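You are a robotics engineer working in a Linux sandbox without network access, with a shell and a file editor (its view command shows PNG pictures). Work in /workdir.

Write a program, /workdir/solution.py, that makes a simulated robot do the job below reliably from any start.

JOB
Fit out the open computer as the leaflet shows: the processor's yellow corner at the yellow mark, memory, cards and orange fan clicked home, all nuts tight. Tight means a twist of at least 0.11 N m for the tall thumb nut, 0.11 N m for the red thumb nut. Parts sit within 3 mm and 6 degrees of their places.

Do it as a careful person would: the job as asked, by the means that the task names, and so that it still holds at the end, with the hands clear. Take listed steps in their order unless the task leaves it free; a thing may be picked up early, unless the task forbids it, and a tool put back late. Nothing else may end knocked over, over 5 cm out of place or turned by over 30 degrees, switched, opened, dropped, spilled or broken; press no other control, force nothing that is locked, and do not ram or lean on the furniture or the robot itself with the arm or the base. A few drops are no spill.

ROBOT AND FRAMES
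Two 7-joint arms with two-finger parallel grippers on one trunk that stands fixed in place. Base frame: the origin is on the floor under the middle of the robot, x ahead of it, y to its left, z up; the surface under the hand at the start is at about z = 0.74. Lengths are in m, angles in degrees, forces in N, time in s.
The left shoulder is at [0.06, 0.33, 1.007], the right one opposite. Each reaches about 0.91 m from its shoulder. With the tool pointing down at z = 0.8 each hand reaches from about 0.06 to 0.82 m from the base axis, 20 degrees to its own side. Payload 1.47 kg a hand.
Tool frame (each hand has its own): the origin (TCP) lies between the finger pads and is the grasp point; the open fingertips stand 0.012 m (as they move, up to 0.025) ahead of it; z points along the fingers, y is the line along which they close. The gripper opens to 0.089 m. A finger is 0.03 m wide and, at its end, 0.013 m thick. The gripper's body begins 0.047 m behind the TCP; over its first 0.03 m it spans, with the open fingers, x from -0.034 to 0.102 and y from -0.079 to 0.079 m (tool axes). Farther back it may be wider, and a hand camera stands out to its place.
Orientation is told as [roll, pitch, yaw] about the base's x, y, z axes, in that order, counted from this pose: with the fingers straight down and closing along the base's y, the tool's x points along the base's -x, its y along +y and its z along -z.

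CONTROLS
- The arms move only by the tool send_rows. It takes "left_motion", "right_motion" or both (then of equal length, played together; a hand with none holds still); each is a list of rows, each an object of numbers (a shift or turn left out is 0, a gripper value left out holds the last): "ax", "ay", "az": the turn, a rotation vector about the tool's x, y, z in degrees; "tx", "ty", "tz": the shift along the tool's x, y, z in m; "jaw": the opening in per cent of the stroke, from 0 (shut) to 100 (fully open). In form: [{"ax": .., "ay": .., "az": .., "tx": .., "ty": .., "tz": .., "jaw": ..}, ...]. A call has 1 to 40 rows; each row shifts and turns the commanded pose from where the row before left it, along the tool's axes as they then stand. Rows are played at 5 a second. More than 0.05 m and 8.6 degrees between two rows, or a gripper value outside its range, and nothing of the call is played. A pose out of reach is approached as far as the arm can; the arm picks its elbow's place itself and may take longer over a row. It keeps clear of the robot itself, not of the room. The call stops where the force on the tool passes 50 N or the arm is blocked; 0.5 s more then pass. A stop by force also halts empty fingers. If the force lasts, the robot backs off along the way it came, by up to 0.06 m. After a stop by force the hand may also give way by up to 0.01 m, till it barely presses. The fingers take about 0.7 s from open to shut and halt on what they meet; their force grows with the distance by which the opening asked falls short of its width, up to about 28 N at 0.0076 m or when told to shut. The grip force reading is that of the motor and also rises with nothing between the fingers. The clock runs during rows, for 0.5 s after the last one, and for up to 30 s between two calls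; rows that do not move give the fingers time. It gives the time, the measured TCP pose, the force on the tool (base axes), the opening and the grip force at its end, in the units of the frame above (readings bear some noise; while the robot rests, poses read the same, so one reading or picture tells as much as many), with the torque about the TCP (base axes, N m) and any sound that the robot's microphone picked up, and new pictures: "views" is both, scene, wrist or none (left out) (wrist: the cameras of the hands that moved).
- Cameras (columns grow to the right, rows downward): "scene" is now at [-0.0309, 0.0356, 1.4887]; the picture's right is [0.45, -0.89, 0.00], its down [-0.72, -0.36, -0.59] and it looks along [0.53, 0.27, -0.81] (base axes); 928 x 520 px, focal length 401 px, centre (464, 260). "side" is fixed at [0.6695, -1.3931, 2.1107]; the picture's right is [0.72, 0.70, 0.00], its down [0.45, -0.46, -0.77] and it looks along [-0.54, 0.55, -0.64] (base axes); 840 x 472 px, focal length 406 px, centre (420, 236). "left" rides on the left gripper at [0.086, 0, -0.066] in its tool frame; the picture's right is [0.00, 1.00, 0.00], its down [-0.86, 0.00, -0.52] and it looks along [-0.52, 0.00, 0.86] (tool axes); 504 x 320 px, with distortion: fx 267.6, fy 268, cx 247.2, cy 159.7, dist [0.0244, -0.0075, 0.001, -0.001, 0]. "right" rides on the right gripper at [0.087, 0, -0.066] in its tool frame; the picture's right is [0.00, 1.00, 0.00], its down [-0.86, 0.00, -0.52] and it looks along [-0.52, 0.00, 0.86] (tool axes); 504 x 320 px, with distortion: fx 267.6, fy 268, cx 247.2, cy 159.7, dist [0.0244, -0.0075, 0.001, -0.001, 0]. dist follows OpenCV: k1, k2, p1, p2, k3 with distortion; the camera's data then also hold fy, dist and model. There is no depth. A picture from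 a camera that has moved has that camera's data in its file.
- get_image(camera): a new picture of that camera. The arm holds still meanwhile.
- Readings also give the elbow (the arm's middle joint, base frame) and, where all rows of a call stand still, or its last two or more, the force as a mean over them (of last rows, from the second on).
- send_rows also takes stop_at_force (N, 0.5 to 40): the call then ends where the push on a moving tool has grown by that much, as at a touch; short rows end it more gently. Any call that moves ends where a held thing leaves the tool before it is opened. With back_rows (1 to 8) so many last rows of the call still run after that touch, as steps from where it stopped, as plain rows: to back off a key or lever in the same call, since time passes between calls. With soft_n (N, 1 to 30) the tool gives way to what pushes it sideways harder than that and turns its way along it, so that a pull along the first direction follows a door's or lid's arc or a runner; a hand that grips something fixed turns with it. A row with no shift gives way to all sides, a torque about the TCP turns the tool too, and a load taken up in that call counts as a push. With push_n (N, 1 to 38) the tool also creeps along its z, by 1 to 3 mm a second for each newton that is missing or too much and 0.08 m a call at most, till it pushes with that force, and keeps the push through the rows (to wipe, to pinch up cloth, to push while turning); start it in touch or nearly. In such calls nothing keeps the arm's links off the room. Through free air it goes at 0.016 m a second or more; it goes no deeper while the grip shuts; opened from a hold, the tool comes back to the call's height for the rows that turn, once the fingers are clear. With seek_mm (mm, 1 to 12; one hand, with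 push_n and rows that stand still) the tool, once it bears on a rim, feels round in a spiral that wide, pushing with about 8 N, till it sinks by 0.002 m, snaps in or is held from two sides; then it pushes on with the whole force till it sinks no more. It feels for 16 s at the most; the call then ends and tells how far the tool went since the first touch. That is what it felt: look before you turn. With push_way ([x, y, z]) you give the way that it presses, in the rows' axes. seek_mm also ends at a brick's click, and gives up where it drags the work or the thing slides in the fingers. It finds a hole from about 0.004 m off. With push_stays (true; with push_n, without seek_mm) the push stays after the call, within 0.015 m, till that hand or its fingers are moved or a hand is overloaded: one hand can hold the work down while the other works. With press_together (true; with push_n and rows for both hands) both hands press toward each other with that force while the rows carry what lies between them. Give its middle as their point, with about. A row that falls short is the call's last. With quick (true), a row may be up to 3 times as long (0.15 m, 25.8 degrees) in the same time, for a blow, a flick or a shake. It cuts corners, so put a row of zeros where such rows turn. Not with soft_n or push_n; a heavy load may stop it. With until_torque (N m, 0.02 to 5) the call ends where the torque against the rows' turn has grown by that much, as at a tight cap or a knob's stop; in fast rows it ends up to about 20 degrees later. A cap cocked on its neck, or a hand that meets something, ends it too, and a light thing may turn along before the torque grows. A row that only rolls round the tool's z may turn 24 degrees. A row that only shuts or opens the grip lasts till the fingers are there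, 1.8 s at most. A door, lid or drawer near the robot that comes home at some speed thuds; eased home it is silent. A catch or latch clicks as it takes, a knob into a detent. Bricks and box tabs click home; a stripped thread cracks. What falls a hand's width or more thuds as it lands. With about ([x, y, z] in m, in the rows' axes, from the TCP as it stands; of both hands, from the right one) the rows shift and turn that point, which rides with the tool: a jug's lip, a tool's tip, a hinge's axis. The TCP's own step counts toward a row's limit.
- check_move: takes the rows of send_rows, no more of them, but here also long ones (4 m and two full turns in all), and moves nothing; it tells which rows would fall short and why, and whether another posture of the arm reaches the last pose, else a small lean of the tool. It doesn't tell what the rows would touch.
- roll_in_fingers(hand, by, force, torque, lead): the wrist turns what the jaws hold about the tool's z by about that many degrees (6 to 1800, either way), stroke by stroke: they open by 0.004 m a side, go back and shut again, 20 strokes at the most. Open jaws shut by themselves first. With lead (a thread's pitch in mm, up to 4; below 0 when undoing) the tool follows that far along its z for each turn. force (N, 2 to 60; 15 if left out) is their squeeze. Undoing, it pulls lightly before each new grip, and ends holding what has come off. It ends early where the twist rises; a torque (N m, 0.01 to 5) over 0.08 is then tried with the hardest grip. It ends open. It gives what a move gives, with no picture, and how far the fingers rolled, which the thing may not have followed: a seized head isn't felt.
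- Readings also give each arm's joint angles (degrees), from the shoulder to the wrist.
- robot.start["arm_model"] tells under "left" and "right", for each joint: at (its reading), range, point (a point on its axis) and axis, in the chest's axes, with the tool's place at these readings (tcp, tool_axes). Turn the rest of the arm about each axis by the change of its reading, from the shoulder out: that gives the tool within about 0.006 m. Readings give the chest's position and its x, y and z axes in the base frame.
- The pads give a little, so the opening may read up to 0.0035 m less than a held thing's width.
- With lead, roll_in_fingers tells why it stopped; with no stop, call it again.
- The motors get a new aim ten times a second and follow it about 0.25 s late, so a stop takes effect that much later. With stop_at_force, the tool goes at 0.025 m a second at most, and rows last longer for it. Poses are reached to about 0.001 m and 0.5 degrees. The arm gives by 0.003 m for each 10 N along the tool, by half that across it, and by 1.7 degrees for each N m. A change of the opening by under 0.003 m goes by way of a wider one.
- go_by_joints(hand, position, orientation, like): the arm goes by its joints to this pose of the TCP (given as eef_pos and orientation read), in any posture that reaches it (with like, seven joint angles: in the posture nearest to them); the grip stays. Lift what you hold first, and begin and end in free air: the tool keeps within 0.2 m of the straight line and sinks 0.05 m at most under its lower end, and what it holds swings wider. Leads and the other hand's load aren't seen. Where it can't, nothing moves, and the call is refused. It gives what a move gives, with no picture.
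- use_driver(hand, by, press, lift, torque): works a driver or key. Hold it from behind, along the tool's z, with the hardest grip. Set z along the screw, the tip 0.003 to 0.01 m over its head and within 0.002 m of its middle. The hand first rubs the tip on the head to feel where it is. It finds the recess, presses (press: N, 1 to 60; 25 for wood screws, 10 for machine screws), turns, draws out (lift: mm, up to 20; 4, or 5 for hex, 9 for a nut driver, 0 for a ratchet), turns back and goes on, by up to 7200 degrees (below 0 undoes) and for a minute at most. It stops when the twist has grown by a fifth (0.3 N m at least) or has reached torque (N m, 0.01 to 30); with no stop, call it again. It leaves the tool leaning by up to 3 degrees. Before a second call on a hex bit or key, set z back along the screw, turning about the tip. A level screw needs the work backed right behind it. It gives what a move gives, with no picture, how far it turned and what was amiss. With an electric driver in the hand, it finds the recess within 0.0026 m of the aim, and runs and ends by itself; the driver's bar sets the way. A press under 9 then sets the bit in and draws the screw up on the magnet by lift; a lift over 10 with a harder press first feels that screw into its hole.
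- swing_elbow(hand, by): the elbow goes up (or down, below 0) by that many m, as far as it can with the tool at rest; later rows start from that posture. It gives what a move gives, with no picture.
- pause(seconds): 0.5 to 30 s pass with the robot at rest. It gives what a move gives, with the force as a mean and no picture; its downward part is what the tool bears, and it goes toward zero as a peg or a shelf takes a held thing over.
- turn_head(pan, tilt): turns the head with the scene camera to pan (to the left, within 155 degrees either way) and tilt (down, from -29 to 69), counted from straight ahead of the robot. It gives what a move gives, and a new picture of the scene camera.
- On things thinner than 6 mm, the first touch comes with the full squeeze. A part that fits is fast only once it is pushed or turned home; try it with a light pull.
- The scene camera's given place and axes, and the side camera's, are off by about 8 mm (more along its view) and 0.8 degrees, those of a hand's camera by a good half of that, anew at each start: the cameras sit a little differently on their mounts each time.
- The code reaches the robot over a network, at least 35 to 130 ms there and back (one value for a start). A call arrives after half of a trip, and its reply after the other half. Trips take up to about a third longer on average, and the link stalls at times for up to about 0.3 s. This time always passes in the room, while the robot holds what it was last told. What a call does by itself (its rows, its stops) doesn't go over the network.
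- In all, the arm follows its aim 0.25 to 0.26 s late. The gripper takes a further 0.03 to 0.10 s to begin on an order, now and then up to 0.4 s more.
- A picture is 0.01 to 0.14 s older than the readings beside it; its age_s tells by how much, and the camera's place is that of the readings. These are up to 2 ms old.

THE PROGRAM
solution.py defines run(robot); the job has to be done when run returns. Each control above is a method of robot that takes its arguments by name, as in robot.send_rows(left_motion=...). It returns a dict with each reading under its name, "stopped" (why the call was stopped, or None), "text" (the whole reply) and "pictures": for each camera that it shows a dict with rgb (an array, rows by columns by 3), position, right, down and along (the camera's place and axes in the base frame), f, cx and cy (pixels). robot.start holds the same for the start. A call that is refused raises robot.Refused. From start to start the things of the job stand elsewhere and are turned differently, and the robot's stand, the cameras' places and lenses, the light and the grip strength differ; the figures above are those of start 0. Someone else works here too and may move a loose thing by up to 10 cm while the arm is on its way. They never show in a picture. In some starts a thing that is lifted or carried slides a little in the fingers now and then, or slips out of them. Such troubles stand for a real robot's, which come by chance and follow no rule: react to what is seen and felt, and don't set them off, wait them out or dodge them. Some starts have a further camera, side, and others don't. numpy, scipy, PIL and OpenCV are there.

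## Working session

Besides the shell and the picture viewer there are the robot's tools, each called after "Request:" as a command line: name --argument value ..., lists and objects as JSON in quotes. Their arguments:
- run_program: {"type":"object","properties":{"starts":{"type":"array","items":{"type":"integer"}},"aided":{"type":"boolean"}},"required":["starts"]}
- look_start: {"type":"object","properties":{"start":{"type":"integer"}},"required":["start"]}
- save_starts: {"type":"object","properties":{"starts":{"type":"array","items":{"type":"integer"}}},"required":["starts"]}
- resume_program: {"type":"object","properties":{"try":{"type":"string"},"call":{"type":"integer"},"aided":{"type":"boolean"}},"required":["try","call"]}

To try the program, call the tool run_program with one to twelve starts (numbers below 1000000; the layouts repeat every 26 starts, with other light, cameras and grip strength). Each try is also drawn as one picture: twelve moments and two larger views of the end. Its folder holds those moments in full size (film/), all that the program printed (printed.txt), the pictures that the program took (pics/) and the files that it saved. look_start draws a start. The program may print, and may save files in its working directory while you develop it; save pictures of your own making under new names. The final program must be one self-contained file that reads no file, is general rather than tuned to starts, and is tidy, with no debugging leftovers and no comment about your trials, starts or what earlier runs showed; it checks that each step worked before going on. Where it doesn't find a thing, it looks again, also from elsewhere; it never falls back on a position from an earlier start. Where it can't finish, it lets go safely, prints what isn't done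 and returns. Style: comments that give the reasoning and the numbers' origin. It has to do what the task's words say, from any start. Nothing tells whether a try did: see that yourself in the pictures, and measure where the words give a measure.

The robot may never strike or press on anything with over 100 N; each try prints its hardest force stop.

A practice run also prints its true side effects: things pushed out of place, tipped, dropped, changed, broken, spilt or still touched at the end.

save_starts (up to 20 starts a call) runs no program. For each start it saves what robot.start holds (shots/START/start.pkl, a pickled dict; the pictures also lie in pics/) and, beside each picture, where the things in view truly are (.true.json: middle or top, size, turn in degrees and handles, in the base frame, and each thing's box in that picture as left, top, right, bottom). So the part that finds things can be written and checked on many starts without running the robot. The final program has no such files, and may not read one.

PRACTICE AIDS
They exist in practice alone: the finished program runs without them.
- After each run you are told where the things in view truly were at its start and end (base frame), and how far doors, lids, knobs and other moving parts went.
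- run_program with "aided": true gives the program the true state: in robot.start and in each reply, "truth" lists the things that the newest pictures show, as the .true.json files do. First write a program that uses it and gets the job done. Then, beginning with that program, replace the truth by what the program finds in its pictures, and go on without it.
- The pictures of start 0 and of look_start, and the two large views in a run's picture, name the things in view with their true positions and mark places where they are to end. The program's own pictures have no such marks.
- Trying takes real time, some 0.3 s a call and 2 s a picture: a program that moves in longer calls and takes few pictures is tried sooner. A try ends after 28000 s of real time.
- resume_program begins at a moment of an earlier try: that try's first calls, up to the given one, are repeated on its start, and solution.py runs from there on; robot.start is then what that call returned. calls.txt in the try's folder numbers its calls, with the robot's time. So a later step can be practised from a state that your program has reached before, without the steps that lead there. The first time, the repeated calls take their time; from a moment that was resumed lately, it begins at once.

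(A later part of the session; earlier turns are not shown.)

```bash
cd /workdir && cat src/80_work.py
```

```text
# -------------------------------------------------------------------- working
NEAR = 45  # the last look at a part is taken this far back from the grip
TOUCH = 4  # N; the least push that the noise of the force reading does not fake
TIGHT = 0.16  # N m; the task asks for 0.11
PITCH = 0.8  # mm a turn, for both kinds of nut
MISHAPS = 12  # in one step, before the work is given up


class Worker:
    """Takes the parts home, one step of the leaflet after the other."""

    def __init__(self, robot):
        self.bench = Bench(robot)
        self.eyes = Eyes(self.bench)
        self.in_the_way = None  # a part that is only being moved aside
        self.tries = 0  # how often the part in the hand has been tried in its place with this grip

    def opening(self, tool, width, thing):
        """As wide as the things round about allow, for the gripper at this pose."""
        fixed = self.bench.obstacles(thing)
        room = {spare: gaps(tool[None], width + 2 * spare - 6, fixed)[0] for spare in (8, 6, 4.5, 3)[2 * thing.fast:]}
        return width + 2 * max(room, key=lambda spare: min(room[spare], 3, room[3] - 0.2))

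    def close_in(self, hand, thing, grip):
        """Bring the open fingers round the thing, with two looks on the way; returns whether they touched."""
        bench, views = self.bench, []
        goal = planned = bench.place(thing) @ grip['T']
        hand.jaw(grip['width'] + 9 if thing.hand else self.opening(goal, grip['width'], thing))
        gate = goal @ pose(-APART * Z) if thing.hand else bench.gate(hand, goal @ pose(-(NEAR + 20) * Z), -goal[:3, 2])
        bench.travel(hand, gate, goal, alone=not thing.hand)
        thing.sure = False
        for _ in range(2):
            views.append(self.eyes.look(hand))
            self.eyes.locate(thing, views)
            if KINDS[thing.model].round and not thing.hand:  # how a nut is spun does not show
                thing.T = thing.T @ spin(Z, turn_of(inverse(thing.T) @ planned @ inverse(grip['T']))[2])
            goal = bench.place(thing) @ grip['T']
            if norm((goal - planned)[:3, 3]) > 8 or norm(turn_of(inverse(goal) @ planned)) > 9:
                raise Mishap(f'the {thing.model.name} stands otherwise than it did')
            near = goal @ pose(-NEAR * Z)
            if norm((near - hand.meant)[:3, 3]) > 1.2 and hand.slide(near, TOUCH):
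                raise Mishap(f'the hand met something on its way to the {thing.model.name}')
        # Under a thin part that lies flat, and where the table is near, the fingertips feel their way down.
        shut, now = (fingers(width).at(goal).corners()[..., 2].min() for width in (grip['width'], hand.width))
        feel = not thing.hand and (shut < TABLE + 4 or grip['thin'] and np.abs(thing.T[2, :3]).max() > 0.998)
        deeper = min(shut - TABLE, 4) + now - shut + 3.5 if feel else 1.5 * (grip['thin'] and not thing.hand)
        touched = hand.slide(goal @ pose(deeper * Z), TOUCH, step=2.5)
        if touched and (inverse(goal) @ hand.tool)[2, 3] < -4.5:
            raise Mishap(f'the fingers met something before they were round the {thing.model.name}')
        return touched

    def take(self, hand, thing, grip):
        """Grip a thing that lies somewhere or that the other hand holds."""
        bench, giver = self.bench, thing.hand
        thing.failed.append((hand, grip))
        touched = self.close_in(hand, thing, grip)
        opening = hand.width
        if touched and grip['thin']:  # the tips stay down on what bears the part while they shut
            hand.send([{}, {}, {'jaw': 0}, {}, {}, {}, {}], **hand.pushing(3, hand.aim[:3, 2]))
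        else:
            hand.jaw(0)
        # The pads give by up to 3.5 mm, and on the processor they end on its lid, which is 5 mm narrower.
        if not -3.5 - 3.5 * (thing.model is PROCESSOR) < hand.width - grip['width'] < 3:
            hand.jaw(opening)
            raise Mishap(f'the fingers did not shut on the {thing.model.name} as they should')
        T = inverse(grip['T'])
        T = shifted(T, (inverse(hand.tool) @ bench.place(thing) - T)[:3, 3] * (1, 0, 1))
        if giver:
            giver.load = None
        hand.hold(thing, grip, T)
        thing.failed.pop()
        # From the other hand, a nut may come askew and the processor with its yellow corner unseen.
        # Both are better put down and taken from the table.
        thing.sure, self.tries = True, 5 * bool(giver and KINDS[thing.model].lean == 0)
        if giver:
            giver.jaw(giver.width + 7)
        bench.rise(giver or hand)

    def release(self, hand):
        """Let go and back off; returns the thing."""
        thing = hand.let_go()
        hand.jaw(self.opening(hand.tool, hand.width, thing))
        if hand.slide(hand.aim @ pose(-NEAR * Z), 8, step=5):
            raise Mishap(f'the fingers caught on something as they left the {thing.model.name}')
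        return thing

    def put_down(self, hand, part):
        bench, thing = self.bench, hand.load
        goal = part @ inverse(thing.T)
        bench.travel(hand, bench.gate(hand, goal, Z), goal)
        # A load may have slid down in the fingers by up to 10 mm, and then touches that much sooner.
        if not hand.slide(shifted(goal, 20 * Z), TOUCH):
            hand.slide(shifted(goal, -5 * Z), TOUCH, 1.5)
        if hand.tool[2, 3] > goal[2, 3] + 12:
            bench.bumps.append(thing.model.solids.at(bench.place(thing)))
            thing.sure = False
            raise Mishap(f'the {thing.model.name} met something on its way down')
        self.release(hand)
        thing.T, thing.failed = at_rest(thing), []
        bench.rise(hand)

    def insert(self, hand, home):
        """Put the load into its place, given in the case's frame."""
        bench, thing = self.bench, hand.load
        kind, views = KINDS[thing.model], []
        self.tries += 1
        if kind.round:  # a nut is turned back first, so that the wrist has room to start it
            joints, strain = hand.arm.postures((bench.case.T @ home @ inverse(thing.T))[None])
            home = home @ spin(Z, hand.arm.roll_sign * joints[0, strain.argmin(), 6] + 120)

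        def goal(height):
            return shifted(bench.case.T @ home @ inverse(thing.T), height * Z)

        def left_to_go():
            return (hand.tool - goal(0))[2, 3]

        def seated():
            return hand.heard('snap') if kind.clicks else left_to_go() < max(kind.fall + 4, 0.6 * kind.depth)

        bench.travel(hand, bench.gate(hand, goal(kind.depth + 30), Z), goal(0))
        for height in (20, 12):  # leaves room for a load that has slid down in the fingers
            views.append(self.eyes.look(hand))
            self.eyes.locate(bench.case, views)
            above = goal((hand.meant - goal(0))[2, 3])
            thing.sure = False  # if it does not go in now, it may have slid
            if (norm((above - hand.meant)[:3, 3]) > 2 and hand.slide(above, TOUCH)) or hand.slide(goal(kind.depth + height), TOUCH):
                raise Mishap(f'the {thing.model.name} met something above its place')
        hand.slide(goal(-1.5), TOUCH, step=1 + kind.depth / 25)
        smoothly = True
        if kind.round:
            self.start_nut(hand, goal(kind.depth))
        else:
            if not (kind.clicks and seated()):
                hand.send([{}] * 8, soft_n=2, **hand.pushing(kind.push))
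            smoothly = seated() and left_to_go() < 3
            if not seated():
                hand.send([{}] * 3, seek_mm=4, **hand.pushing(kind.push))
                if not seated():
                    raise Mishap(f'the {thing.model.name} did not go in')
                hand.send([{}] * 6, soft_n=1, **hand.pushing(3))  # the fingers give way till they no longer press sideways
        thing.fast = kind.round or kind.clicks
        self.release(hand)
        views = [self.eyes.look(hand)]
        bench.rise(hand)
        share = self.eyes.locate_seated(thing, views + [self.eyes.look(hand)], home @ pose((kind.depth - 1) * kind.round * Z))
        thing.sure = (share > 0.3 if thing.fast else smoothly and share > 0.5) and self.is_home(thing, home)

    def start_nut(self, hand, on_stud):
        """Give the nut its first turns without letting go; a light pull then shows whether it has caught."""
        nut = hand.load
        if self.tries > 1:
            hand.send([{}] * 3, seek_mm=3, **hand.pushing(6))
        if abs((hand.tool - on_stud)[2, 3]) > 4:
            raise Mishap(f'the {nut.model.name} is not on its stud')
        path = hand.aim @ nut.T @ spin(Z, np.linspace(0, -240, 31)[1:]) @ inverse(nut.T)
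        hand.follow(path, **hand.pushing(3))
        height = hand.tool[2, 3]
        hand.send([{}] * 6, **hand.pushing(3, Z))
        if hand.tool[2, 3] > height + 3.5:
            raise Mishap(f'the {nut.model.name} did not catch its thread')

    def reach_nut(self, nut):
        """Put the open fingers round a nut on its stud, with the wrist in the middle of its range."""
        grips = KINDS[nut.model].grips
        grips = grips[grips['T'][:, 2, 2] < -0.999]
        nut.T = levelled(nut)
        hand = min(self.bench.hands, key=lambda h: h.arm.excess(nut.T @ grips['T'][0])[0] > -20)
        grip = grips[np.abs(hand.arm.postures(nut.T @ grips['T'])[0][:, 0, 6]).argmin()]
        self.close_in(hand, nut, grip)
        return hand, grip

    def roll(self, hand, grip, nut, home, turns, torque, until):
        """Roll a nut down, or with `turns` below 0 up, till the robot says `until`; returns whether it did."""
        sign = np.sign(turns)
        for _ in range(int(abs(turns) / 2.5)):
            hand.call('roll_in_fingers', hand=hand.name, by=int(900 * sign), force=20, torque=torque, lead=float(PITCH * sign))
            if hand.heard(until):
                return True
            if hand.heard('hold nothing'):
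                raise Mishap(f'the {nut.model.name} is not between the fingers')
            # The tool drifts by a mm or two in each call: back onto the nut's axis, as it is now rolled.
            height = self.miss(nut, home)[0][2]
            nut.T = shifted(nut.T, (np.clip(height - 2.5 * PITCH * sign, 0, KINDS[nut.model].depth) - height) * Z)
            hand.go(frame(-Z, unit(hand.tool[:3, 1] * (1, 1, 0)), (nut.T @ grip['T'])[:3, 3]), hand.joints)
        return False

    def screw(self, nut, home, turns):
        """Run a started nut down by so many turns, or until it is tight; returns whether it is tight and home."""
        hand, grip = self.reach_nut(nut)
        tight = self.roll(hand, grip, nut, home, turns, TIGHT, 'rose to the torque')
        nut.seat = inverse(self.bench.case.T) @ nut.T
        self.bench.rise(hand)
        self.eyes.locate_nut(nut, [self.eyes.look(hand)], home)
        return tight and self.miss(nut, home)[0][2] < 3

    def unscrew(self, nut, home):
        """Take off a nut that is cocked or turns idly; the hand is left holding it."""
        hand, grip = self.reach_nut(nut)
        nut.seat, nut.sure = None, False
        if self.roll(hand, grip, nut, home, -15, 3 * TIGHT, 'has come off'):
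            hand.hold(nut, grip, inverse(grip['T']))
            nut.sure, self.tries = True, 2  # it may sit askew, so it is better put down and gripped anew
        self.bench.rise(hand)

    def miss(self, thing, home):
        """How far a part is from its place, in mm (case axes) and in degrees."""
        kind = KINDS[thing.model]
        errors = inverse(self.bench.case.T @ home @ kind.turns) @ thing.T
        turn = angle(errors[0, :3, 2], Z) if kind.round else norm(turn_of(errors)).min()
        return (inverse(self.bench.case.T) @ thing.T - home)[:3, 3], turn

    def is_home(self, thing, home, pressed=0):
        """The task allows 3 mm and 6 degrees; a click or a thread that tightens is surer than a picture.

        Pictures can hardly tell a processor that rides on its socket's rim, 2 mm high and 2 mm off,
        so it is always `pressed` once, and twice if in doubt.
        """
        kind, (shift, turn) = KINDS[thing.model], self.miss(thing, home)
        shift[2] = max(shift[2] - kind.depth * kind.round, 0)
        if kind.clicks or kind.round:
            return (thing.fast or kind.round) and norm(shift) < 4.5 and turn < 8
        return norm(shift) < ((0, 1.8, 2.7)[pressed] if thing.model is PROCESSOR else 2.7) and turn < 5.5

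    def touch_top(self, thing, leans):
        """Set the shut fingertips of a hand down on a thing, leaning by one of these angles; returns the hand."""
        bench, up = self.bench, thing.model.normal @ thing.T[2, :3]
        top = apply(thing.T, thing.model.skin[up > up.max() - 0.1])
        turns = (spin(Z, range(0, 360, 15))[:, None] @ spin(Y, leans) @ DOWN).reshape(-1, 4, 4)
        tips = apply(turns, fingers(0).corners().reshape(-1, 3))
        lowest_ones = tips[..., 2:] < tips[..., 2:].min(1, keepdims=True) + 1
        tools = shifted(turns, np.append(top[:, :2].mean(0), top[:, 2].max()) - np.mean(tips, 1, where=lowest_ones))
        grips = np.array([(T, 0, 0, False) for T in inverse(thing.T) @ tools], GRIP)
        costs = ease(thing.T, grips, bench.obstacles(thing), bench.hands) + [[0], [OTHER_HAND]]
        h, g = np.unravel_index(costs.argmin(), costs.shape)
        hand, goal, thing.sure = bench.hands[h], tools[g], False
        if not np.isfinite(costs.min()):
            raise Mishap(f'the fingers cannot get at the {thing.model.name}')
        hand.jaw(0)
        bench.travel(hand, bench.gate(hand, goal, Z), goal)
        if not hand.slide(shifted(goal, 8 * Z), TOUCH):
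            hand.slide(shifted(goal, -12 * Z), TOUCH, 1.5)
        if hand.tool[2, 3] > goal[2, 3] + 15:
            raise Mishap(f'the hand met something on its way to the {thing.model.name}')
        return hand

    def drag(self, thing):
        """Draw a part that cannot be gripped where it lies over the table, toward the robot and into the open."""
        bench, fixed, thing.failed = self.bench, self.bench.obstacles(thing), []
        ways = np.vstack([length * spin(Z, range(0, 360, 15))[:, :3, 0] for length in (30, 60, 90)])
        ends = shifted(thing.T, ways)
        room, edge = bench.room_at(thing.model, ends, fixed, 100 * Z)
        free = (bench.room_at(thing.model, ends, fixed, -0.9 * ways)[0] > 0) & (edge > 0)
        if lowest(thing.model, thing.T) > TABLE + 3 or not free.any():
            thing.sure = False
            raise Mishap(f'there is no way to grip the {thing.model.name}')
        hand = self.touch_top(thing, range(-60, 61, 15))
        tools = shifted(hand.aim, ways + 2 * Z)
        crowded = np.maximum(3 - clearance(gripper(0), tools, fixed, -ways), 0)
        crowded += 10 * np.isinf(hand.arm.course(fixed, shifted(tools, -ways / 2), tools)[1].min(1))
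        cost = norm(ends[:, :3, 3] - hand.arm.shoulder) - room - np.minimum(edge, 30) + 100 * crowded
        k = np.where(free, cost, np.inf).argmin()
        hand.follow(shifted(hand.aim, np.outer(np.arange(1, 21) / 20, ways[k])), **hand.pushing(6))
        thing.T = ends[k]
        bench.rise(hand)

    def press(self, thing, home):
        """Press a part that is nearly home until it clicks, or rub it round till it drops in."""
        bench, kind, hand = self.bench, KINDS[thing.model], self.touch_top(thing, (0, -15, 15, -30, 30))
        toward = -bench.case.T[:3, :2] @ self.miss(thing, home)[0][:2]
        circles = 2 * spin(Z, np.arange(24) * 30)[:, :3, 0] + np.outer(np.minimum(np.arange(24) / 6, 1), toward)
        hand.follow(shifted(hand.aim, circles * (not kind.clicks)), **hand.pushing(kind.push))
        # A part that takes the whole push at the height of its seat without a click has clicked before.
        thing.fast = kind.clicks and (hand.heard('snap') or self.miss(thing, home)[0][2] < 1)
        bench.rise(hand)

    def carry_on(self, hand, plan):
        """Do the cheapest thing with the part in the hand."""
        bench, thing = self.bench, hand.load
        if thing.model is not plan.model or thing is self.in_the_way:
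            cost, part = Plan(bench, thing.model, dict(STEPS)[thing.model]).spot(hand, aside=True)
            self.in_the_way = None
        else:
            inserts = plan.insert_costs(grip_of(hand))[bench.hands.index(hand), :, 0] + FAILED * self.tries
            cost, part = plan.spot(hand) if inserts.min() > plan.regrip.min() else (np.inf, None)
            if min(inserts.min(), cost) > plan.hand_over + 4:
                plan.allow_handover()
                price, meeting, grip = plan.meeting(hand)
                if price < min(inserts.min(), cost):
                    plan.hand_over += 8  # so that it is not passed to and fro
                    plan.iterate()
                    goal = meeting @ inverse(thing.T)
                    bench.travel(hand, goal, goal @ pose(-APART * Z))
                    return self.take(bench.other(hand), thing, grip)
                cost, part = plan.spot(hand)
            if inserts.min() < cost:
                return self.insert(hand, plan.home @ plan.kind.turns[inserts.argmin()])
        if part is None:
            cost, part = plan.spot(hand, aside=True)
        if part is None:
            raise Mishap(f'there is no place to put the {thing.model.name}')
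        self.put_down(hand, part)
        plan.put_down += 3 * (thing.model is plan.model)  # nor put down and taken up for ever
        plan.iterate()

    def fetch(self, plan):
        """Take the part of the planned kind that is easiest to get, or else what lies in its way."""
        bench = self.bench
        things = [t for t in bench.things if t.model is plan.model and t.seat is None]
        found = [t for t in things if t.T is not None]
        if not found:
            return self.eyes.inspect(things[0])
        picks = [(*plan.pick(t), t) for t in found]
        if min(pick[0] for pick in picks) > plan.hand_over + 4:
            plan.allow_handover()
            picks = [(*plan.pick(t), t) for t in found]
        cost, hand, grip, thing = min(picks, key=lambda pick: pick[0] + 20 * len(self.lying_on(pick[3])))
        if not thing.sure:
            return self.eyes.inspect(thing)
        others = self.lying_on(thing)
        if not others and cost > plan.hand_over + 20:
            loose = [t for t in bench.known if t.model.loose and t.seat is None and t is not thing]
            others = [t for t in loose if norm((t.T - thing.T)[:3, 3]) < 220 and plan.pick(thing, t)[0] < cost - 12]
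        for other in others:
            if not other.sure:
                return self.eyes.inspect(other)
            price, helper, hold = Plan(bench, other.model, dict(STEPS)[other.model]).pick(other, aside=True)
            if np.isfinite(price):
                self.in_the_way = other
                return self.take(helper, other, hold)
        if not np.isfinite(cost) or len(thing.failed) > 3 and lowest(thing.model, thing.T) < TABLE + 3:
            return self.drag(thing)
        self.take(hand, thing, grip)

    def lying_on(self, thing):
        """The loose things that it would carry along if it were lifted."""
        return [t for t in self.bench.known if t.model.loose and t.seat is None and t is not thing and clearance(
            thing.model.solids, shifted(thing.T, 5 * Z), t.model.solids.at(t.T), 100 * Z)[0] < -2.5]

    def recover(self):
        """Get both hands up; a load that will not come along is left where it is."""
        for hand in sorted(self.bench.hands, key=lambda h: h.load is not None):
            try:
                self.bench.rise(hand)
            except Mishap:
                if hand.load:
                    hand.let_go()
                    hand.jaw(hand.width + 6)
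                hand.slide(self.bench.gate(hand, hand.aim, Z), 25)

    def near_home(self, model, home):
        """The part of this model that is in that place, or nearly so."""
        for thing in self.bench.known:
            if thing.model is model and not thing.hand:
                shift, turn = self.miss(thing, home)
                if norm(shift) < 10 and turn < 15:
                    return thing

    def fit_part(self, model, home):
        """Look, plan, act and check until a part of this model is in that place; returns the part."""
        bench, mishaps, pressed, self.in_the_way = self.bench, 0, 0, None
        plan = Plan(bench, model, home)
        for _ in range(5 * MISHAPS):
            holder = next((hand for hand in bench.hands if hand.load), None)
            try:
                if not bench.case.sure:
                    self.eyes.inspect(bench.case)
                    bench.carry_seated()
                    plan.refresh()
                    continue
                there = self.near_home(model, home)
                if holder and not holder.load.sure:
                    self.eyes.inspect_held(holder)
                elif holder:
                    self.carry_on(holder, plan)
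                elif there and there.seat is not None:
                    return there
                elif there and not there.sure:
                    self.eyes.inspect_seated(there, home)
                elif there and self.is_home(there, home, pressed):
                    there.seat = inverse(bench.case.T) @ there.T
                    return there
                elif there and pressed < 2 and not plan.kind.round:
                    pressed += 1
                    self.press(there, home)
                elif there and plan.kind.round:
                    self.unscrew(there, home)
                else:
                    pressed = 0
                    self.fetch(plan)
            except Mishap as mishap:
                print(f'{model.name}: {mishap}')
                self.recover()
                if (mishaps := mishaps + 1) == MISHAPS:
                    break
                if bench.case.T is not None:
                    plan.refresh()
        raise Mishap(f'the {model.name} could not be put in')

    def fasten(self, model, home, turns=12.5):
        """Start a nut and run it down: by a few turns, or until it is tight."""
        for attempt in range(8):
            nut = self.fit_part(model, home)
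            try:
                if attempt % 3 == 2:
                    self.unscrew(nut, home)
                elif self.screw(nut, home, turns) or turns < 10:
                    return
                else:
                    raise Mishap('it is not tight in its place')
            except Mishap as mishap:
                print(f'{model.name}: {mishap}')
                nut.seat, nut.sure = None, False
                self.recover()
        raise Mishap(f'a {model.name} could not be tightened')

    def do(self, step):
        """One nut alone would tilt what it holds, so the first of a pair stops short of tight.

        Tightening either may ease the other, so both are tried again once the second is down.
        """
        model, home = STEPS[step]
        if not KINDS[model].round:
            self.fit_part(model, home)
        elif STEPS[step - 1][0] is not model:
            self.fasten(model, home, 5)
        else:
            for place in (home, STEPS[step - 1][1], home):
                self.fasten(model, place)

    def stand_clear(self):
        """Put down whatever is still in a hand, and take the hands away."""
        for hand in sorted(self.bench.hands, key=lambda h: h.load is None):
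            for _ in range(3):
                try:
                    if hand.load:
                        plan = Plan(self.bench, hand.load.model, dict(STEPS)[hand.load.model])
                        self.in_the_way = hand.load
                        self.carry_on(hand, plan)
                    self.bench.park(hand)
                    break
                except Mishap:
                    self.recover()


def run(robot):
    worker, done = Worker(robot), 0
    try:
        worker.eyes.survey()
        for done in range(len(STEPS)):
            worker.do(done)
        print('All parts are in their places and all nuts are tight.')
    except Mishap as mishap:
        print(f'Stopped because {mishap}. Not done:', ', '.join(model.name for model, _ in STEPS[done:]))
    worker.stand_clear()
```

```bash
cd /workdir && cat src/55_parts.py src/60_bench.py src/70_plan.py
```

```text
# ------------------------------------------------------------- handling parts
# A grip is the tool's pose in a part's frame.  One on a block under 7 mm high is `thin`:
# there the fingertips feel for what bears the part.
GRIP = np.dtype([('T', float, (4, 4)), ('width', float), ('cost', float), ('thin', bool)])
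PAD = np.array([(x, 0, z) for x in np.arange(-14, 15, 2) for z in np.arange(-29, 0, 2)])  # from the tip


def pinch(model, across, sides, x, y, z, depths=(9, 14, 22, 32), spins=(0,)):
    """Grips that close along `across` on this block of the model and come in from its `sides`."""
    block = box(ANY, x, y, z)
    half, middle = block.half[0], block.T[0, :3, 3]
    width, grips = 2 * half @ np.abs(across), []
    for side in sides:
        along = np.cross(across, side)
        deep, long = 2 * half @ np.abs(side), half @ np.abs(along)
        offsets = (0,) if long < 12 or deep < 5 else np.array([0, -1, 1]) * (8 if long < 28 else long - 16)
        for depth, lean, offset, sign in itertools.product(
                set(np.minimum(depths, deep - (1.5 if deep < 7 else 3))), np.radians(range(-60, 61, 15)), offsets, (1, -1)):
            tip = frame(along * np.sin(lean) - side * np.cos(lean), sign * across,
                        middle + side * (deep / 2 - depth + 14 * abs(np.sin(lean))))
            pad = apply(tip, PAD) - middle
            pad = pad[pad @ side < deep / 2]
            shift = along * (offset - np.mean(pad @ along))
            area = 4 * np.sum(np.abs((pad + shift) @ along) < long)
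            cost = 60 / np.sqrt(area) + abs(offset) / 50 + abs(lean) / 2  # a wide patch holds best
            grips.append((shifted(tip, shift) @ pose(-fingertip(width) * Z), width, cost, deep < 7))
    grips = np.array(grips, GRIP)
    grips = grips[clearance(gripper(width + 1), grips['T'], model.solids, -60 * grips['T'][:, :3, 2]) > 0.15]
    grips, count = np.tile(grips, len(spins)), len(grips)
    grips['T'] = spin(Z, np.repeat(spins, count)) @ grips['T']
    return grips


class Kind:
    """How one kind of part is handled.

    pinches  the arguments of pinch() for each block that can be gripped
    rests    its axes that may point up when it is put down on the table
    depth    how far it sinks into its place, in mm
    push     the force that seats it, in N; with `clicks`, until it clicks
    fall     from how far above its seat it may be let go, in mm
    lean     the most that the tool may lean while putting it in, in degrees
    turns    the turns about z under which it fits its place alike
    twins    other turns under which it looks and fits alike
    """

    def __init__(self, model, pinches, rests, depth, push=6, clicks=False, fall=1.5, lean=45, turns=(0, 180), twins=()):
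        self.grips = np.concatenate([pinch(model, *arguments) for arguments in pinches])
        self.grips['cost'] -= self.grips['cost'].min()
        self.depth, self.push, self.clicks, self.fall, self.lean = depth, push, clicks, fall, lean
        self.turns, self.twins = spin(Z, turns), pose(turn=[0 * Z, *twins])
        self.rests = np.array([at_rest(Thing(model, inverse(frame(up, np.roll(up, 2))))) for up in rests])
        self.round = len(turns) > 4
        self.pairs = None  # the cost of a handover from each grip to each other one, once it is needed


AXES = (Z, -Z, X, -X, Y, -Y)
ABOUT_Y, ROUND = AXES[:4], range(0, 180, 30)
KINDS = {model: Kind(model, *arguments, **more) for model, arguments, more in (
    (PROCESSOR, ([(across, (Z, -Z), 19, 19, 2.25) for across in (X, Y)], (Z, -Z), 4),
     dict(push=3, fall=4, lean=0, turns=(0,))),
    (SINK, ([(across, (Z, -Z), 27, 27, (-11, 17.6), (14, 22)) for across in (X, Y)]
            + [(X, (Y, -Y), 27, 27, (-11, 17.6), (14,))], (Z, -Z, Y, -Y), 8.5), dict(lean=30)),
    (TALL_NUT, ([(Y, (Z, X, -X), 8.7, 8.7, (7, 23), (22,), ROUND), (Y, (-Z,), 5.1, 5.1, (-23.5, -1), (22,), ROUND)],
                (Z, X), 6), dict(lean=0, turns=range(0, 360, 30))),
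    (RED_NUT, ([(Y, (Z,), 10.5, 10.5, (-4.5, 9.5), (22,), ROUND), (Y, (-Z,), 10.5, 10.5, (-10, 9.5), (22,), ROUND),
                (Y, (X, -X), 10.5, 10.5, (2, 9.5), (22,), ROUND)], (Z, -Z, X), 6), dict(lean=0, turns=range(0, 360, 30))),
    (TOP_FAN, ([(across, (Z, -Z), 29.7, 29.7, 9.4, (14,)) for across in (X, Y)], AXES, 5),
     dict(push=15, clicks=True, lean=30, turns=(0, 90, 180, 270))),
    (MEMORY, ([(X, (Z,), 3.1, 46, (-9, 16.5), (14, 20)), (X, (-Z, Y, -Y), 3.1, 66.2, (-9, 16.5), (14, 20)),
               (Z, (X, -X), 3.1, 66.2, 16.5)], (X, -X), 4),
     dict(push=15, clicks=True, lean=30)),
    (NETWORK, ([(Y, (Z, -Z, X), (-1.9, 24), (-1.6, 6.4), (-2.4, 23.3), (14, 22)),
                (X, (-Y,), (-36.5, 24), (-1.6, 4.8), (-2.4, 23.3)), (X, (Y,), 36.5, (-4, 6.4), 24),
                (Z, (Y,), (2, 23.2), (-4, 6.4), (-32, 28)), (Z, (Y,), (-26, -8), (-4, 6.4), (-24.6, 28))], (Y, -Y), 4), dict(push=15, clicks=True, turns=(0,))),
    (GRAPHICS, ([(Y, (Z, -Z, X), (-42, 52), (-8.4, 6.4), (-20, 24.6), (14, 22, 32)),
                 (Z, (-Y,), (-42, 52), (-8.3, 4.8), (-20, 24.6), (14,)),
                 (Z, (Y,), (-33.9, 49.1), (-6, 6.4), (-32, 27.7)), (Z, (Y,), (-62, -44), (-6, 6.4), (-24.6, 27.7))], (Y, -Y), 4), dict(push=15, clicks=True, turns=(0,))),
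    (CASE_FAN, ([(X, (Z, Y, -Y), 12.4, 29.5, 29.6, (14, 22, 32)), (Y, (Z, X, -X), 12.4, 29.5, 29.6, (14, 22))], AXES, 20),
     dict(fall=3, twins=(90 * X, 180 * X, -90 * X))),
    (DISK, ([(Y, ABOUT_Y, 50, 4.75, 35, (14, 22, 32)), (Z, (Y, -Y), 50, 4.75, 35)], (Y, -Y), 25), dict(fall=9)),
    (BAR, ([(X, (Z, -Z), 9, 60, 5.05), (Z, (X, -X), 9, 40, 5.05, (14,))], ABOUT_Y, 16), dict(fall=3, twins=(180 * X,))),
    (SUPPLY, ([(Y, ABOUT_Y, 74.8, 20.05, 41, (22, 32, 42)), (Z, (Y, -Y), 74.8, 20.05, 41, (32,))], AXES, 17), dict(fall=3)))}

# The leaflet's steps: each part with the place of its middle in the case's frame.  Of the disks
# the middle one goes first, while there is still room for the fingers on both sides of it.
STEPS = [(model, pose(home)) for model, home in (
    (PROCESSOR, (*SOCKET, 17)), (SINK, (*SOCKET, 37)), (TALL_NUT, (-31, 7.6, 50)), (TALL_NUT, (-131, 7.6, 50)),
    (TOP_FAN, (*SOCKET, 60.5)), (MEMORY, (-1.7, 7.6, 31)), (MEMORY, (22.3, 7.6, 31)),
    (NETWORK, (-124.7, -118.4, 46)), (GRAPHICS, (-88.5, -74.3, 46)),
    (CASE_FAN, (121.3, -16.4, 37)), (CASE_FAN, (121.3, -92.9, 37)),
    (DISK, (94.3, 69.7, 42)), (DISK, (94.3, 45.7, 42)), (DISK, (94.3, 93.7, 42)), (BAR, (66.3, 69.7, 82)),
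    (RED_NUT, (66.3, 21.5, 97)), (RED_NUT, (66.3, 117.9, 97)), (SUPPLY, (-80.8, 102, 48)))]
# ------------------------------------------------------------------ the bench
HIGH = TABLE + 120  # hands travel above this; the tallest things, the red nuts, end 107 mm up
APART = 140  # go_by_joints refuses to bring the two hands much closer than this
FAR = 3000
FLOOR, CLUTTER = (box(ANY, FAR, FAR, (0, top)) for top in (TABLE, HIGH - 12))
PARKED = {'left': tool_pose((350, 550, 1120), (0, 0, 90)), 'right': tool_pose((300, -350, 1150), (0, 0, 90))}
# Three poses from which the left camera takes in all of the table ahead of its shoulder.
OVERVIEW = [tool_pose((455, 275, 1100), (0, 0, 40)), tool_pose((485, 355, 1100), (0, 0, -40)),
            tool_pose((480, 300, 1110), (0, 20, 180))]
# The tool's turns for looking at what lies on the table, and for looking in under the other gripper.
FROM_ABOVE, FROM_ASIDE = ((spin(Z, range(0, 360, 30))[:, None] @ pose(turn=leans) @ DOWN).reshape(-1, 4, 4) for leans in (
    [-15 * Y, 0 * Y, 15 * Y, 30 * Y, 10 * Y + 20 * X, 10 * Y - 20 * X], [-15 * Y, -30 * Y, -45 * Y]))
# Joint steps that lift the tool and that draw it in, both without tilting it.
LIFT, TUCK = np.array([[0, -1, 0, 0, 0, 1, 0], [0, -1, 0, 1, 0, 0, 0]])


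class Bench:
    """Both hands and all that is known of the table, with the ways to move among it."""

    def __init__(self, robot):
        readings = dict(robot.start)
        self.robot = robot
        self.hands = self.left, self.right = [Hand(robot, name, readings) for name in PARKED]
        self.case, self.leaflet, self.rack = Thing(CASE), Thing(LEAFLET), Thing(RACK)
        self.things = [self.case, self.leaflet, self.rack] + [Thing(model) for model in (  # the large ones are sought first
            PEG_BOARD, *sorted((model for model, _ in STEPS), key=lambda m: -m.area * len(m.skin)))]
        self.trunk = Solids.join([rod(ANY, 75, *hand.arm.shoulder[:2], (0, 900)) for hand in self.hands])
        self.room = Solids.join([FLOOR, self.trunk])
        self.x = self.y = None  # the table's extent
        self.bumps = []  # solids where a part that was being put down met something unseen

    @property
    def known(self):
        return [t for t in self.things if t.T is not None]

    def other(self, hand):
        return self.hands[hand is self.left]

    def place(self, thing):
        return thing.place({hand: hand.tool for hand in self.hands})

    def carry_seated(self):
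        for thing in self.things:
            if thing.seat is not None:
                thing.T = self.case.T @ thing.seat

    def obstacles(self, *but):
        solids = [t.model.solids.at(t.T) for t in self.known if t not in but and not t.hand]
        if self.x is not None and self.leaflet.T is None:  # it leans somewhere at the back of the table
            solids.append(box(ANY, (self.x[0] + 430, FAR), FAR, TABLE + 310))
        return Solids.join([self.room] + solids)

    def room_at(self, model, poses, fixed, sweep):
        """For a part at these poses on the table: the gap to what stands there, and to the table's edge."""
        corners = apply(poses, model.corners)[..., :2]
        edge = np.minimum(corners - (self.x[0], self.y[0]), (self.x[1], self.y[1]) - corners).min((1, 2))
        return clearance(model.solids, poses, fixed[fixed.corners()[..., 2].max(1) > TABLE + 1], sweep, 50), edge

    def under_leaflet(self, spot):
        return self.leaflet.T is not None and clearance(box(ANY, 3, 3, 3), pose(spot), solids_of([self.leaflet]), 300 * Z)[0] < 0

    def set_table(self, extents):
        """Keep out of the walls, of a cabinet on the left, and of the things on the wooden table that adjoins
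        on the right: its cables, its row of boxes, a microphone, a webcam and another leaflet."""
        (x0, x1), (y0, y1), slab = *extents, (TABLE - 25, TABLE)
        tops = Model('table', [box(CLOTH, *extents, slab), box(VENEER, (x0, x1), (y0 - 40, y0 - 8), slab)], 1, loose=False)
        self.things[:int(self.x is not None)] = [Thing(tops, np.eye(4))]
        self.x, self.y = extents
        self.room = Solids.join([
            FLOOR, self.trunk, box(ANY, (x1, FAR), FAR, FAR), box(ANY, FAR, (y1 + 20, FAR), FAR),
            box(ANY, (-FAR, x0 - 150), (y1 - 330, FAR), TABLE + 160), box(ANY, FAR, (-FAR, y0 - 85), TABLE + 12),
            box(ANY, (x0 + 295, FAR), (-FAR, y0 - 45), TABLE + 65),
            box(ANY, (x0 + 330, x0 + 400), (y0 - 102, y0 - 64), TABLE + 222),
            box(ANY, (x0 + 300, FAR), (-FAR, y0 - 135), TABLE + 165), box(ANY, (x0 + 390, FAR), (-FAR, y0 - 210), TABLE + 305)])

    def passable(self, hand, start, end, fixed):
        """Whether the arm gets from one posture to the other, clear of everything.

        go_by_joints would take another way if this one strayed by 200 mm or sank by 50 mm.
        """
        share = np.linspace(0, 1, int(np.abs(end - start).max() / 4) + 3)[:, None]
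        joints = start + share * (end - start)
        tools = hand.arm.tool(joints)
        path = tools[:, :3, 3]
        if (norm(path - path[0] - share * (path[-1] - path[0])).max() > 150 or path[:, 2].min() < path[[0, -1], 2].min() - 35
                or np.any((end < hand.arm.limits[0]) | (end > hand.arm.limits[1]))):
            return False
        gaps = np.minimum(clearance(hand.body(), tools, fixed, enough=10), hand.arm.room(joints, fixed))
        return gaps.min() > min(8, gaps[0] - 1, gaps[-1] - 1) and gaps[-1] > 0

    def round_about(self, hand):
        """All that a travelling hand has to keep clear of."""
        other = self.other(hand)
        return Solids.join([CLUTTER, self.obstacles(), other.body().at(other.tool), other.arm.solids(other.joints)])

    def travel(self, hand, goal, *then, alone=True):
        """Take the hand through free air to the goal, in a posture from which rows reach the poses `then`.

        If it works `alone`, the other hand is parked first.
        """
        if alone:
            self.park(self.other(hand))
        fixed = self.round_about(hand)
        hand.meant, goal = goal, hand.arm.within_reach(goal)
        ends, strain = (a[0] for a in hand.arm.course(self.obstacles(), *(T[None] for T in (goal, *then))))
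        strain = strain + np.abs(ends - hand.joints).max(1) / 200
        detours = [lift * LIFT + tuck * TUCK for tuck in (0, 20, 40) for lift in (0, 6, 14)]
        routes = [(0, ())] + list(itertools.product(detours, ((0.5,), (0, 0.5, 1))))
        for end in ends[np.argsort(strain)[:np.isfinite(strain).sum()]]:
            for detour, shares in routes:
                stops = [hand.joints + share * (end - hand.joints) + detour for share in shares]
                if all(self.passable(hand, a, b, fixed) for a, b in zip([hand.joints] + stops, stops + [end])):
                    try:
                        for stop in stops:
                            hand.go(hand.arm.tool(stop), stop)
                        return hand.go(goal, end)
                    except Refusal:  # even from close by: it is the posture, not the way
                        break
        # The robot may have turned a joint right round; it finds its own way back, near where the tool is.
        above = hand.arm.within_reach(shifted(hand.aim, 60 * Z + 30 * unit(hand.arm.shoulder - hand.aim[:3, 3])))
        usual = hand.arm.postures(above[None])[0][0, 0]
        if np.abs(usual - hand.joints)[:6].max() > 120:
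            hand.go(above, usual)
        raise Mishap('there is no free way for the arm')

    def park(self, hand):
        if norm(hand.tool[:3, 3] - PARKED[hand.name][:3, 3]) > 20:
            self.travel(hand, PARKED[hand.name], alone=False)

    def gate(self, hand, tool, way):
        """The pose along `way` from the tool pose at which the hand and its load are high enough to travel."""
        low = apply(tool, hand.body().corners().reshape(-1, 3))[:, 2].min()
        return shifted(tool, way * max(HIGH + 4 - low, 0) / max(way[2], 0.4))

    def rise(self, hand):
        """Up to travelling height: a load goes straight up, empty fingers back along their own axis."""
        beside = not hand.load and norm((hand.aim - self.other(hand).aim)[:3, 3]) < APART - 20
        gate = self.gate(hand, hand.aim @ pose(-APART * beside * Z), Z if hand.load else -hand.aim[:3, 2])
        if norm((gate - hand.aim)[:3, 3]) > 6 and hand.slide(gate, touch=16):
            raise Mishap('the hand caught on something as it rose')
# ------------------------------------------------------------------- planning
# Costs are in points; one point is about as bad as 30 degrees of lean or a gap of only 2 mm.
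PUT_DOWN, OTHER_HAND, FAILED = 6, 1, 4


def gaps(tools, width, fixed):
    """The room for a gripper that comes and goes open along its axis, and shut straight up.

    Moves are guarded, so the last 3 mm along the fingers need not be free.
    """
    tools = tools @ pose(-3 * Z)
    return np.minimum(clearance(gripper(width + 6), tools, fixed, -150 * tools[:, :3, 2], 8),
                      clearance(gripper(width), tools, fixed, 150 * Z, 8))


def ease(parts, grips, fixed, hands=(), lean=58):
    """The cost of taking or leaving a part at these poses by these grips: for each hand, or for any."""
    tools = parts @ grips['T']
    shape, widths = tools.shape[:-2], np.broadcast_to(grips['width'], tools.shape[:-2]).ravel()
    lever = norm((tools @ pose(15 * Z) - parts)[..., :2, 3]).ravel()
    tools = tools.reshape(-1, 4, 4)
    tilt = angle(tools[:, :3, 2], -Z)
    cost = np.where(tilt < lean + 7, (tilt / 30) ** 2 + lever / 25, np.inf)
    reach = [np.maximum(hand.arm.excess(tools)[0], hand.arm.excess(shifted(tools, 35 * Z))[0]) < 0 for hand in hands]
    for width in np.unique(widths):
        some = np.flatnonzero(np.isfinite(cost) & (widths == width) & (np.any(reach, 0) if hands else True))
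        gap = gaps(tools[some], width, fixed)
        cost[some] += np.where(gap < -0.5, np.inf, np.interp(gap, (0, 2, 6), (4, 1, 0)))
    costs = np.where(reach, cost, np.inf) if hands else cost[None]
    for hand, cost in zip(hands, costs):
        some = np.flatnonzero(np.isfinite(cost))
        if len(some):
            T = tools[some]
            ends = [hand.arm.within_reach(end) for end in (shifted(T, 120 * Z), T @ pose(-150 * Z))]
            cost[some] += hand.arm.course(fixed, T, *ends)[1].min(1)
    return costs.reshape(len(costs), *shape)


def ease_down(parts, grips, fixed, hands=()):
    """As ease, for putting a part down; if need be it may drop the last 6 mm."""
    cost = ease(shifted(parts, Z), grips, fixed, hands)
    return cost if np.isfinite(cost).all() else np.minimum(cost, 5 + ease(shifted(parts, 7 * Z), grips, fixed, hands))


def apart(grip, grips):
    """The cost of a second hand taking the part by each of the grips while the first has it by `grip`."""
    gap = np.full(len(grips), -1.0)
    for width in np.unique(grips['width']):
        some = np.flatnonzero((grips['width'] == width) & (angle(grips['T'][:, :3, 2], grip['T'][:3, 2]) > 55))
        gap[some] = clearance(gripper(width + 9), grips['T'][some], gripper(grip['width'] + 7).at(grip['T']), enough=8)
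    return np.where(gap < 1, np.inf, np.interp(gap, (1, 3, 8), (4, 1.5, 0)))


def grip_of(hand):
    """The grip by which the hand has its load: the planned one, unless the load has plainly slid."""
    grip, slid = hand.grip[None].copy(), hand.load.T @ hand.grip['T']
    if norm(slid[:3, 3]) > 4 or norm(turn_of(slid)) > 7:
        grip['T'] = inverse(hand.load.T)
    return grip


class Plan:
    """What it costs to get a part to its home from each grip of each hand, by value iteration.

    From a grip, the part can be put in, put down on the table to be gripped anew, or handed over.
    """

    def __init__(self, bench, model, home):
        self.bench, self.model, self.kind, self.home = bench, model, KINDS[model], home
        self.grips = self.kind.grips
        self.put_down = PUT_DOWN
        self.hand_over = 6 + 400 / model.radius  # the smaller the part, the less room there is for two grippers
        self.rests = self.rest_costs(self.grips)
        self.refresh()

    def refresh(self):
        self.inserts = self.insert_costs(self.grips).min(1)
        self.iterate()

    def insert_costs(self, grips):
        """By hand, by the turn in which the part goes in, and by grip."""
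        bench = self.bench
        fixed = bench.obstacles(*(t for t in bench.known if t.model.loose and t.seat is None and t.model is self.model))
        height = -2.5 if self.kind.clicks else self.kind.fall  # for a click the last 3 mm must be free as well
        homes = shifted(bench.case.T @ self.home @ self.kind.turns, height * Z)
        return ease(homes[:, None], grips, fixed, bench.hands, self.kind.lean)

    def rest_costs(self, grips):
        """By the side on which the part lies on a bare table, and by grip."""
        return ease_down(self.kind.rests[:, None], grips, FLOOR)[0]

    def iterate(self):
        fresh = self.grips['cost'] + np.array([[0], [OTHER_HAND]])
        self.onward = fresh + self.inserts  # for each hand that has just taken each grip
        for _ in range(3):
            self.regrip = self.put_down + (self.rests + self.onward.min(0)).min(1, keepdims=True)
            value = np.minimum(self.inserts, (self.rests + self.regrip).min(0))
            if self.kind.pairs is not None:
                value = np.minimum(value, self.hand_over + (self.kind.pairs + self.onward[::-1, None]).min(2))
            self.onward = fresh + value

    def allow_handover(self):
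        """The table of all pairs of grips takes seconds, so it is only made when it is needed."""
        if self.kind.pairs is None:
            self.kind.pairs = np.array([apart(grip, self.grips) for grip in self.grips], np.float32)
            self.iterate()

    def doubts(self, thing):
        """Extra cost for each hand's grips that are like ones which have failed on this thing."""
        cost = np.zeros(self.onward.shape)
        for hand, grip in thing.failed:
            unlike = np.min([norm((self.grips['T'] - T)[:, :3].reshape(-1, 12) * np.tile([1, 1, 1, 0.03], 3))
                             for T in grip['T'] @ spin(Z, (0, 180))], 0)
            cost[self.bench.hands.index(hand)] += FAILED * np.exp(-(unlike / 0.4) ** 2)
        return cost

    def pick(self, thing, *without, aside=False):
        """The cheapest cost, hand and grip to take the thing: to go home, or only to be put `aside`."""
        bench = self.bench
        onward = self.doubts(thing) + (self.grips['cost'] + self.rests.min(0) if aside else self.onward)
        some = np.flatnonzero(np.isfinite(onward.min(0)))
        grips = np.tile(self.grips[some], (6 if self.kind.round else 1, 1))  # a nut can be gripped at any spin
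        grips['T'] = spin(Z, 5 * np.arange(len(grips))[:, None]) @ grips['T']
        cost = onward[:, None, some] + ease(thing.T, grips, bench.obstacles(thing, *without), bench.hands)
        h, *g = np.unravel_index(cost.argmin(), cost.shape)
        return cost.min(), bench.hands[h], grips[tuple(g)]

    def spot(self, hand, aside=False):
        """The cost and pose of the best place on the table to put the hand's load down."""
        bench, grip = self.bench, grip_of(hand)
        costs = self.rest_costs(grip)[:, 0] + (0 if aside else self.regrip[:, 0])
        best = np.inf, None
        fixed = Solids.join([bench.obstacles(), *bench.bumps])
        grid = floor_grid(bench.x + (50, -50), bench.y + (50, -50), 25).reshape(-1, 3) * (1, 1, 0)
        for r in np.argsort(costs)[:3]:
            if costs[r] >= best[0] - 2:
                break
            parts = (pose(grid)[:, None] @ spin(Z, range(0, 360, 30)) @ self.kind.rests[r]).reshape(-1, 4, 4)
            parts = parts[hand.arm.excess(parts @ grip['T'])[0] < -5]
            room, edge = bench.room_at(self.model, parts, fixed, 100 * Z)
            cost = (self.put_down + np.interp(room, (7, 15, 50), (99, 1.5, 0)) + np.interp(edge, (10, 20, 70), (99, 1.5, 0))
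                    + norm((parts - hand.tool)[:, :2, 3]) / 600)
            # What it costs to go on from there is bounded by reach alone, and the most promising are worked out.
            onward = np.zeros(self.onward.shape) if aside else self.onward
            some = np.argsort(self.rests[r] + onward.min(0))[:40]
            tools = parts[:, None] @ self.grips['T'][some]
            bound = cost + np.min([np.where(h.arm.excess(tools)[0] < -5, (self.rests[r] + o)[some], 50).min(1)
                                   for h, o in zip(bench.hands, onward)], 0) + self.rest_costs(grip)[r, 0]
            for few in np.array_split(np.argsort(bound)[:1500], 25):
                if not len(few) or bound[few[0]] > min(best[0] - 1, 90):
                    break
                total = cost[few] + ease_down(parts[few], grip, fixed, [hand])[0]
                few, total = few[total < best[0]], total[total < best[0]]
                total += (ease(parts[few, None], self.grips[some], fixed, bench.hands) + onward[:, None, some]).min((0, 2))
                if len(few) and total.min() < min(best[0], 90):
                    best = total.min(), parts[few[total.argmin()]]
        return best

    def meeting(self, giver):
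        """The cost of handing the load over, the pose of the part for it, and the taker's grip.

        The tools point at each other across the robot's y axis, over the table and not high above it.
        """
        bench, held, taker = self.bench, grip_of(giver)[0], self.bench.other(giver)
        costs = self.hand_over + apart(held, self.grips) + (self.onward + self.doubts(giver.load))[bench.hands.index(taker)]
        fixed = Solids.join([CLUTTER, bench.obstacles()])
        spots = pose([(max(bench.x[0] + 130, 440), y, HIGH + z) for y in (20, 120) for z in (70, 130)])
        turns = (spots[:, None, None] @ spin(Z, (0, 30, -30))[:, None] @ spin(Y, range(0, 360, 30))).reshape(-1, 4, 4)
        best = np.inf, None, None
        for g in np.argsort(costs)[:12]:
            if costs[g] >= best[0] - 1.5:
                break
            grip = self.grips[g]
            across = unit(grip['T'][:3, 2] - held['T'][:3, 2]) * (1 if giver is bench.left else -1)
            parts = turns @ inverse(frame(unit(np.cross(across, (0.36, 0.48, 0.8))), across))
            cost, arms = costs[g] + (parts[:, 2, 3] - HIGH) / 200, []
            for hand, G in ((giver, held), (taker, grip)):
                tools = parts @ G['T']
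                joints, strain = hand.arm.course(fixed, tools, tools @ pose(-APART * Z))
                cost += strain.min(1) + (1 + tools[:, 2, 2]) + 99 * (hand.arm.excess(tools)[0] > 0)
                cost += 99 * (clearance(gripper(G['width']), tools, fixed, -APART * tools[:, :3, 2]) < 12)
                arms.append([(hand.arm, q) for q in joints[range(len(parts)), strain.argmin(1)]])
            for k in np.argsort(cost)[:10]:
                one, two = (arm.solids(q) for arm, q in (a[k] for a in arms))
                if cost[k] < min(best[0], 90) and clearance(one, np.eye(4), two)[0] > 20:
                    best = cost[k], parts[k], grip
        return best
```

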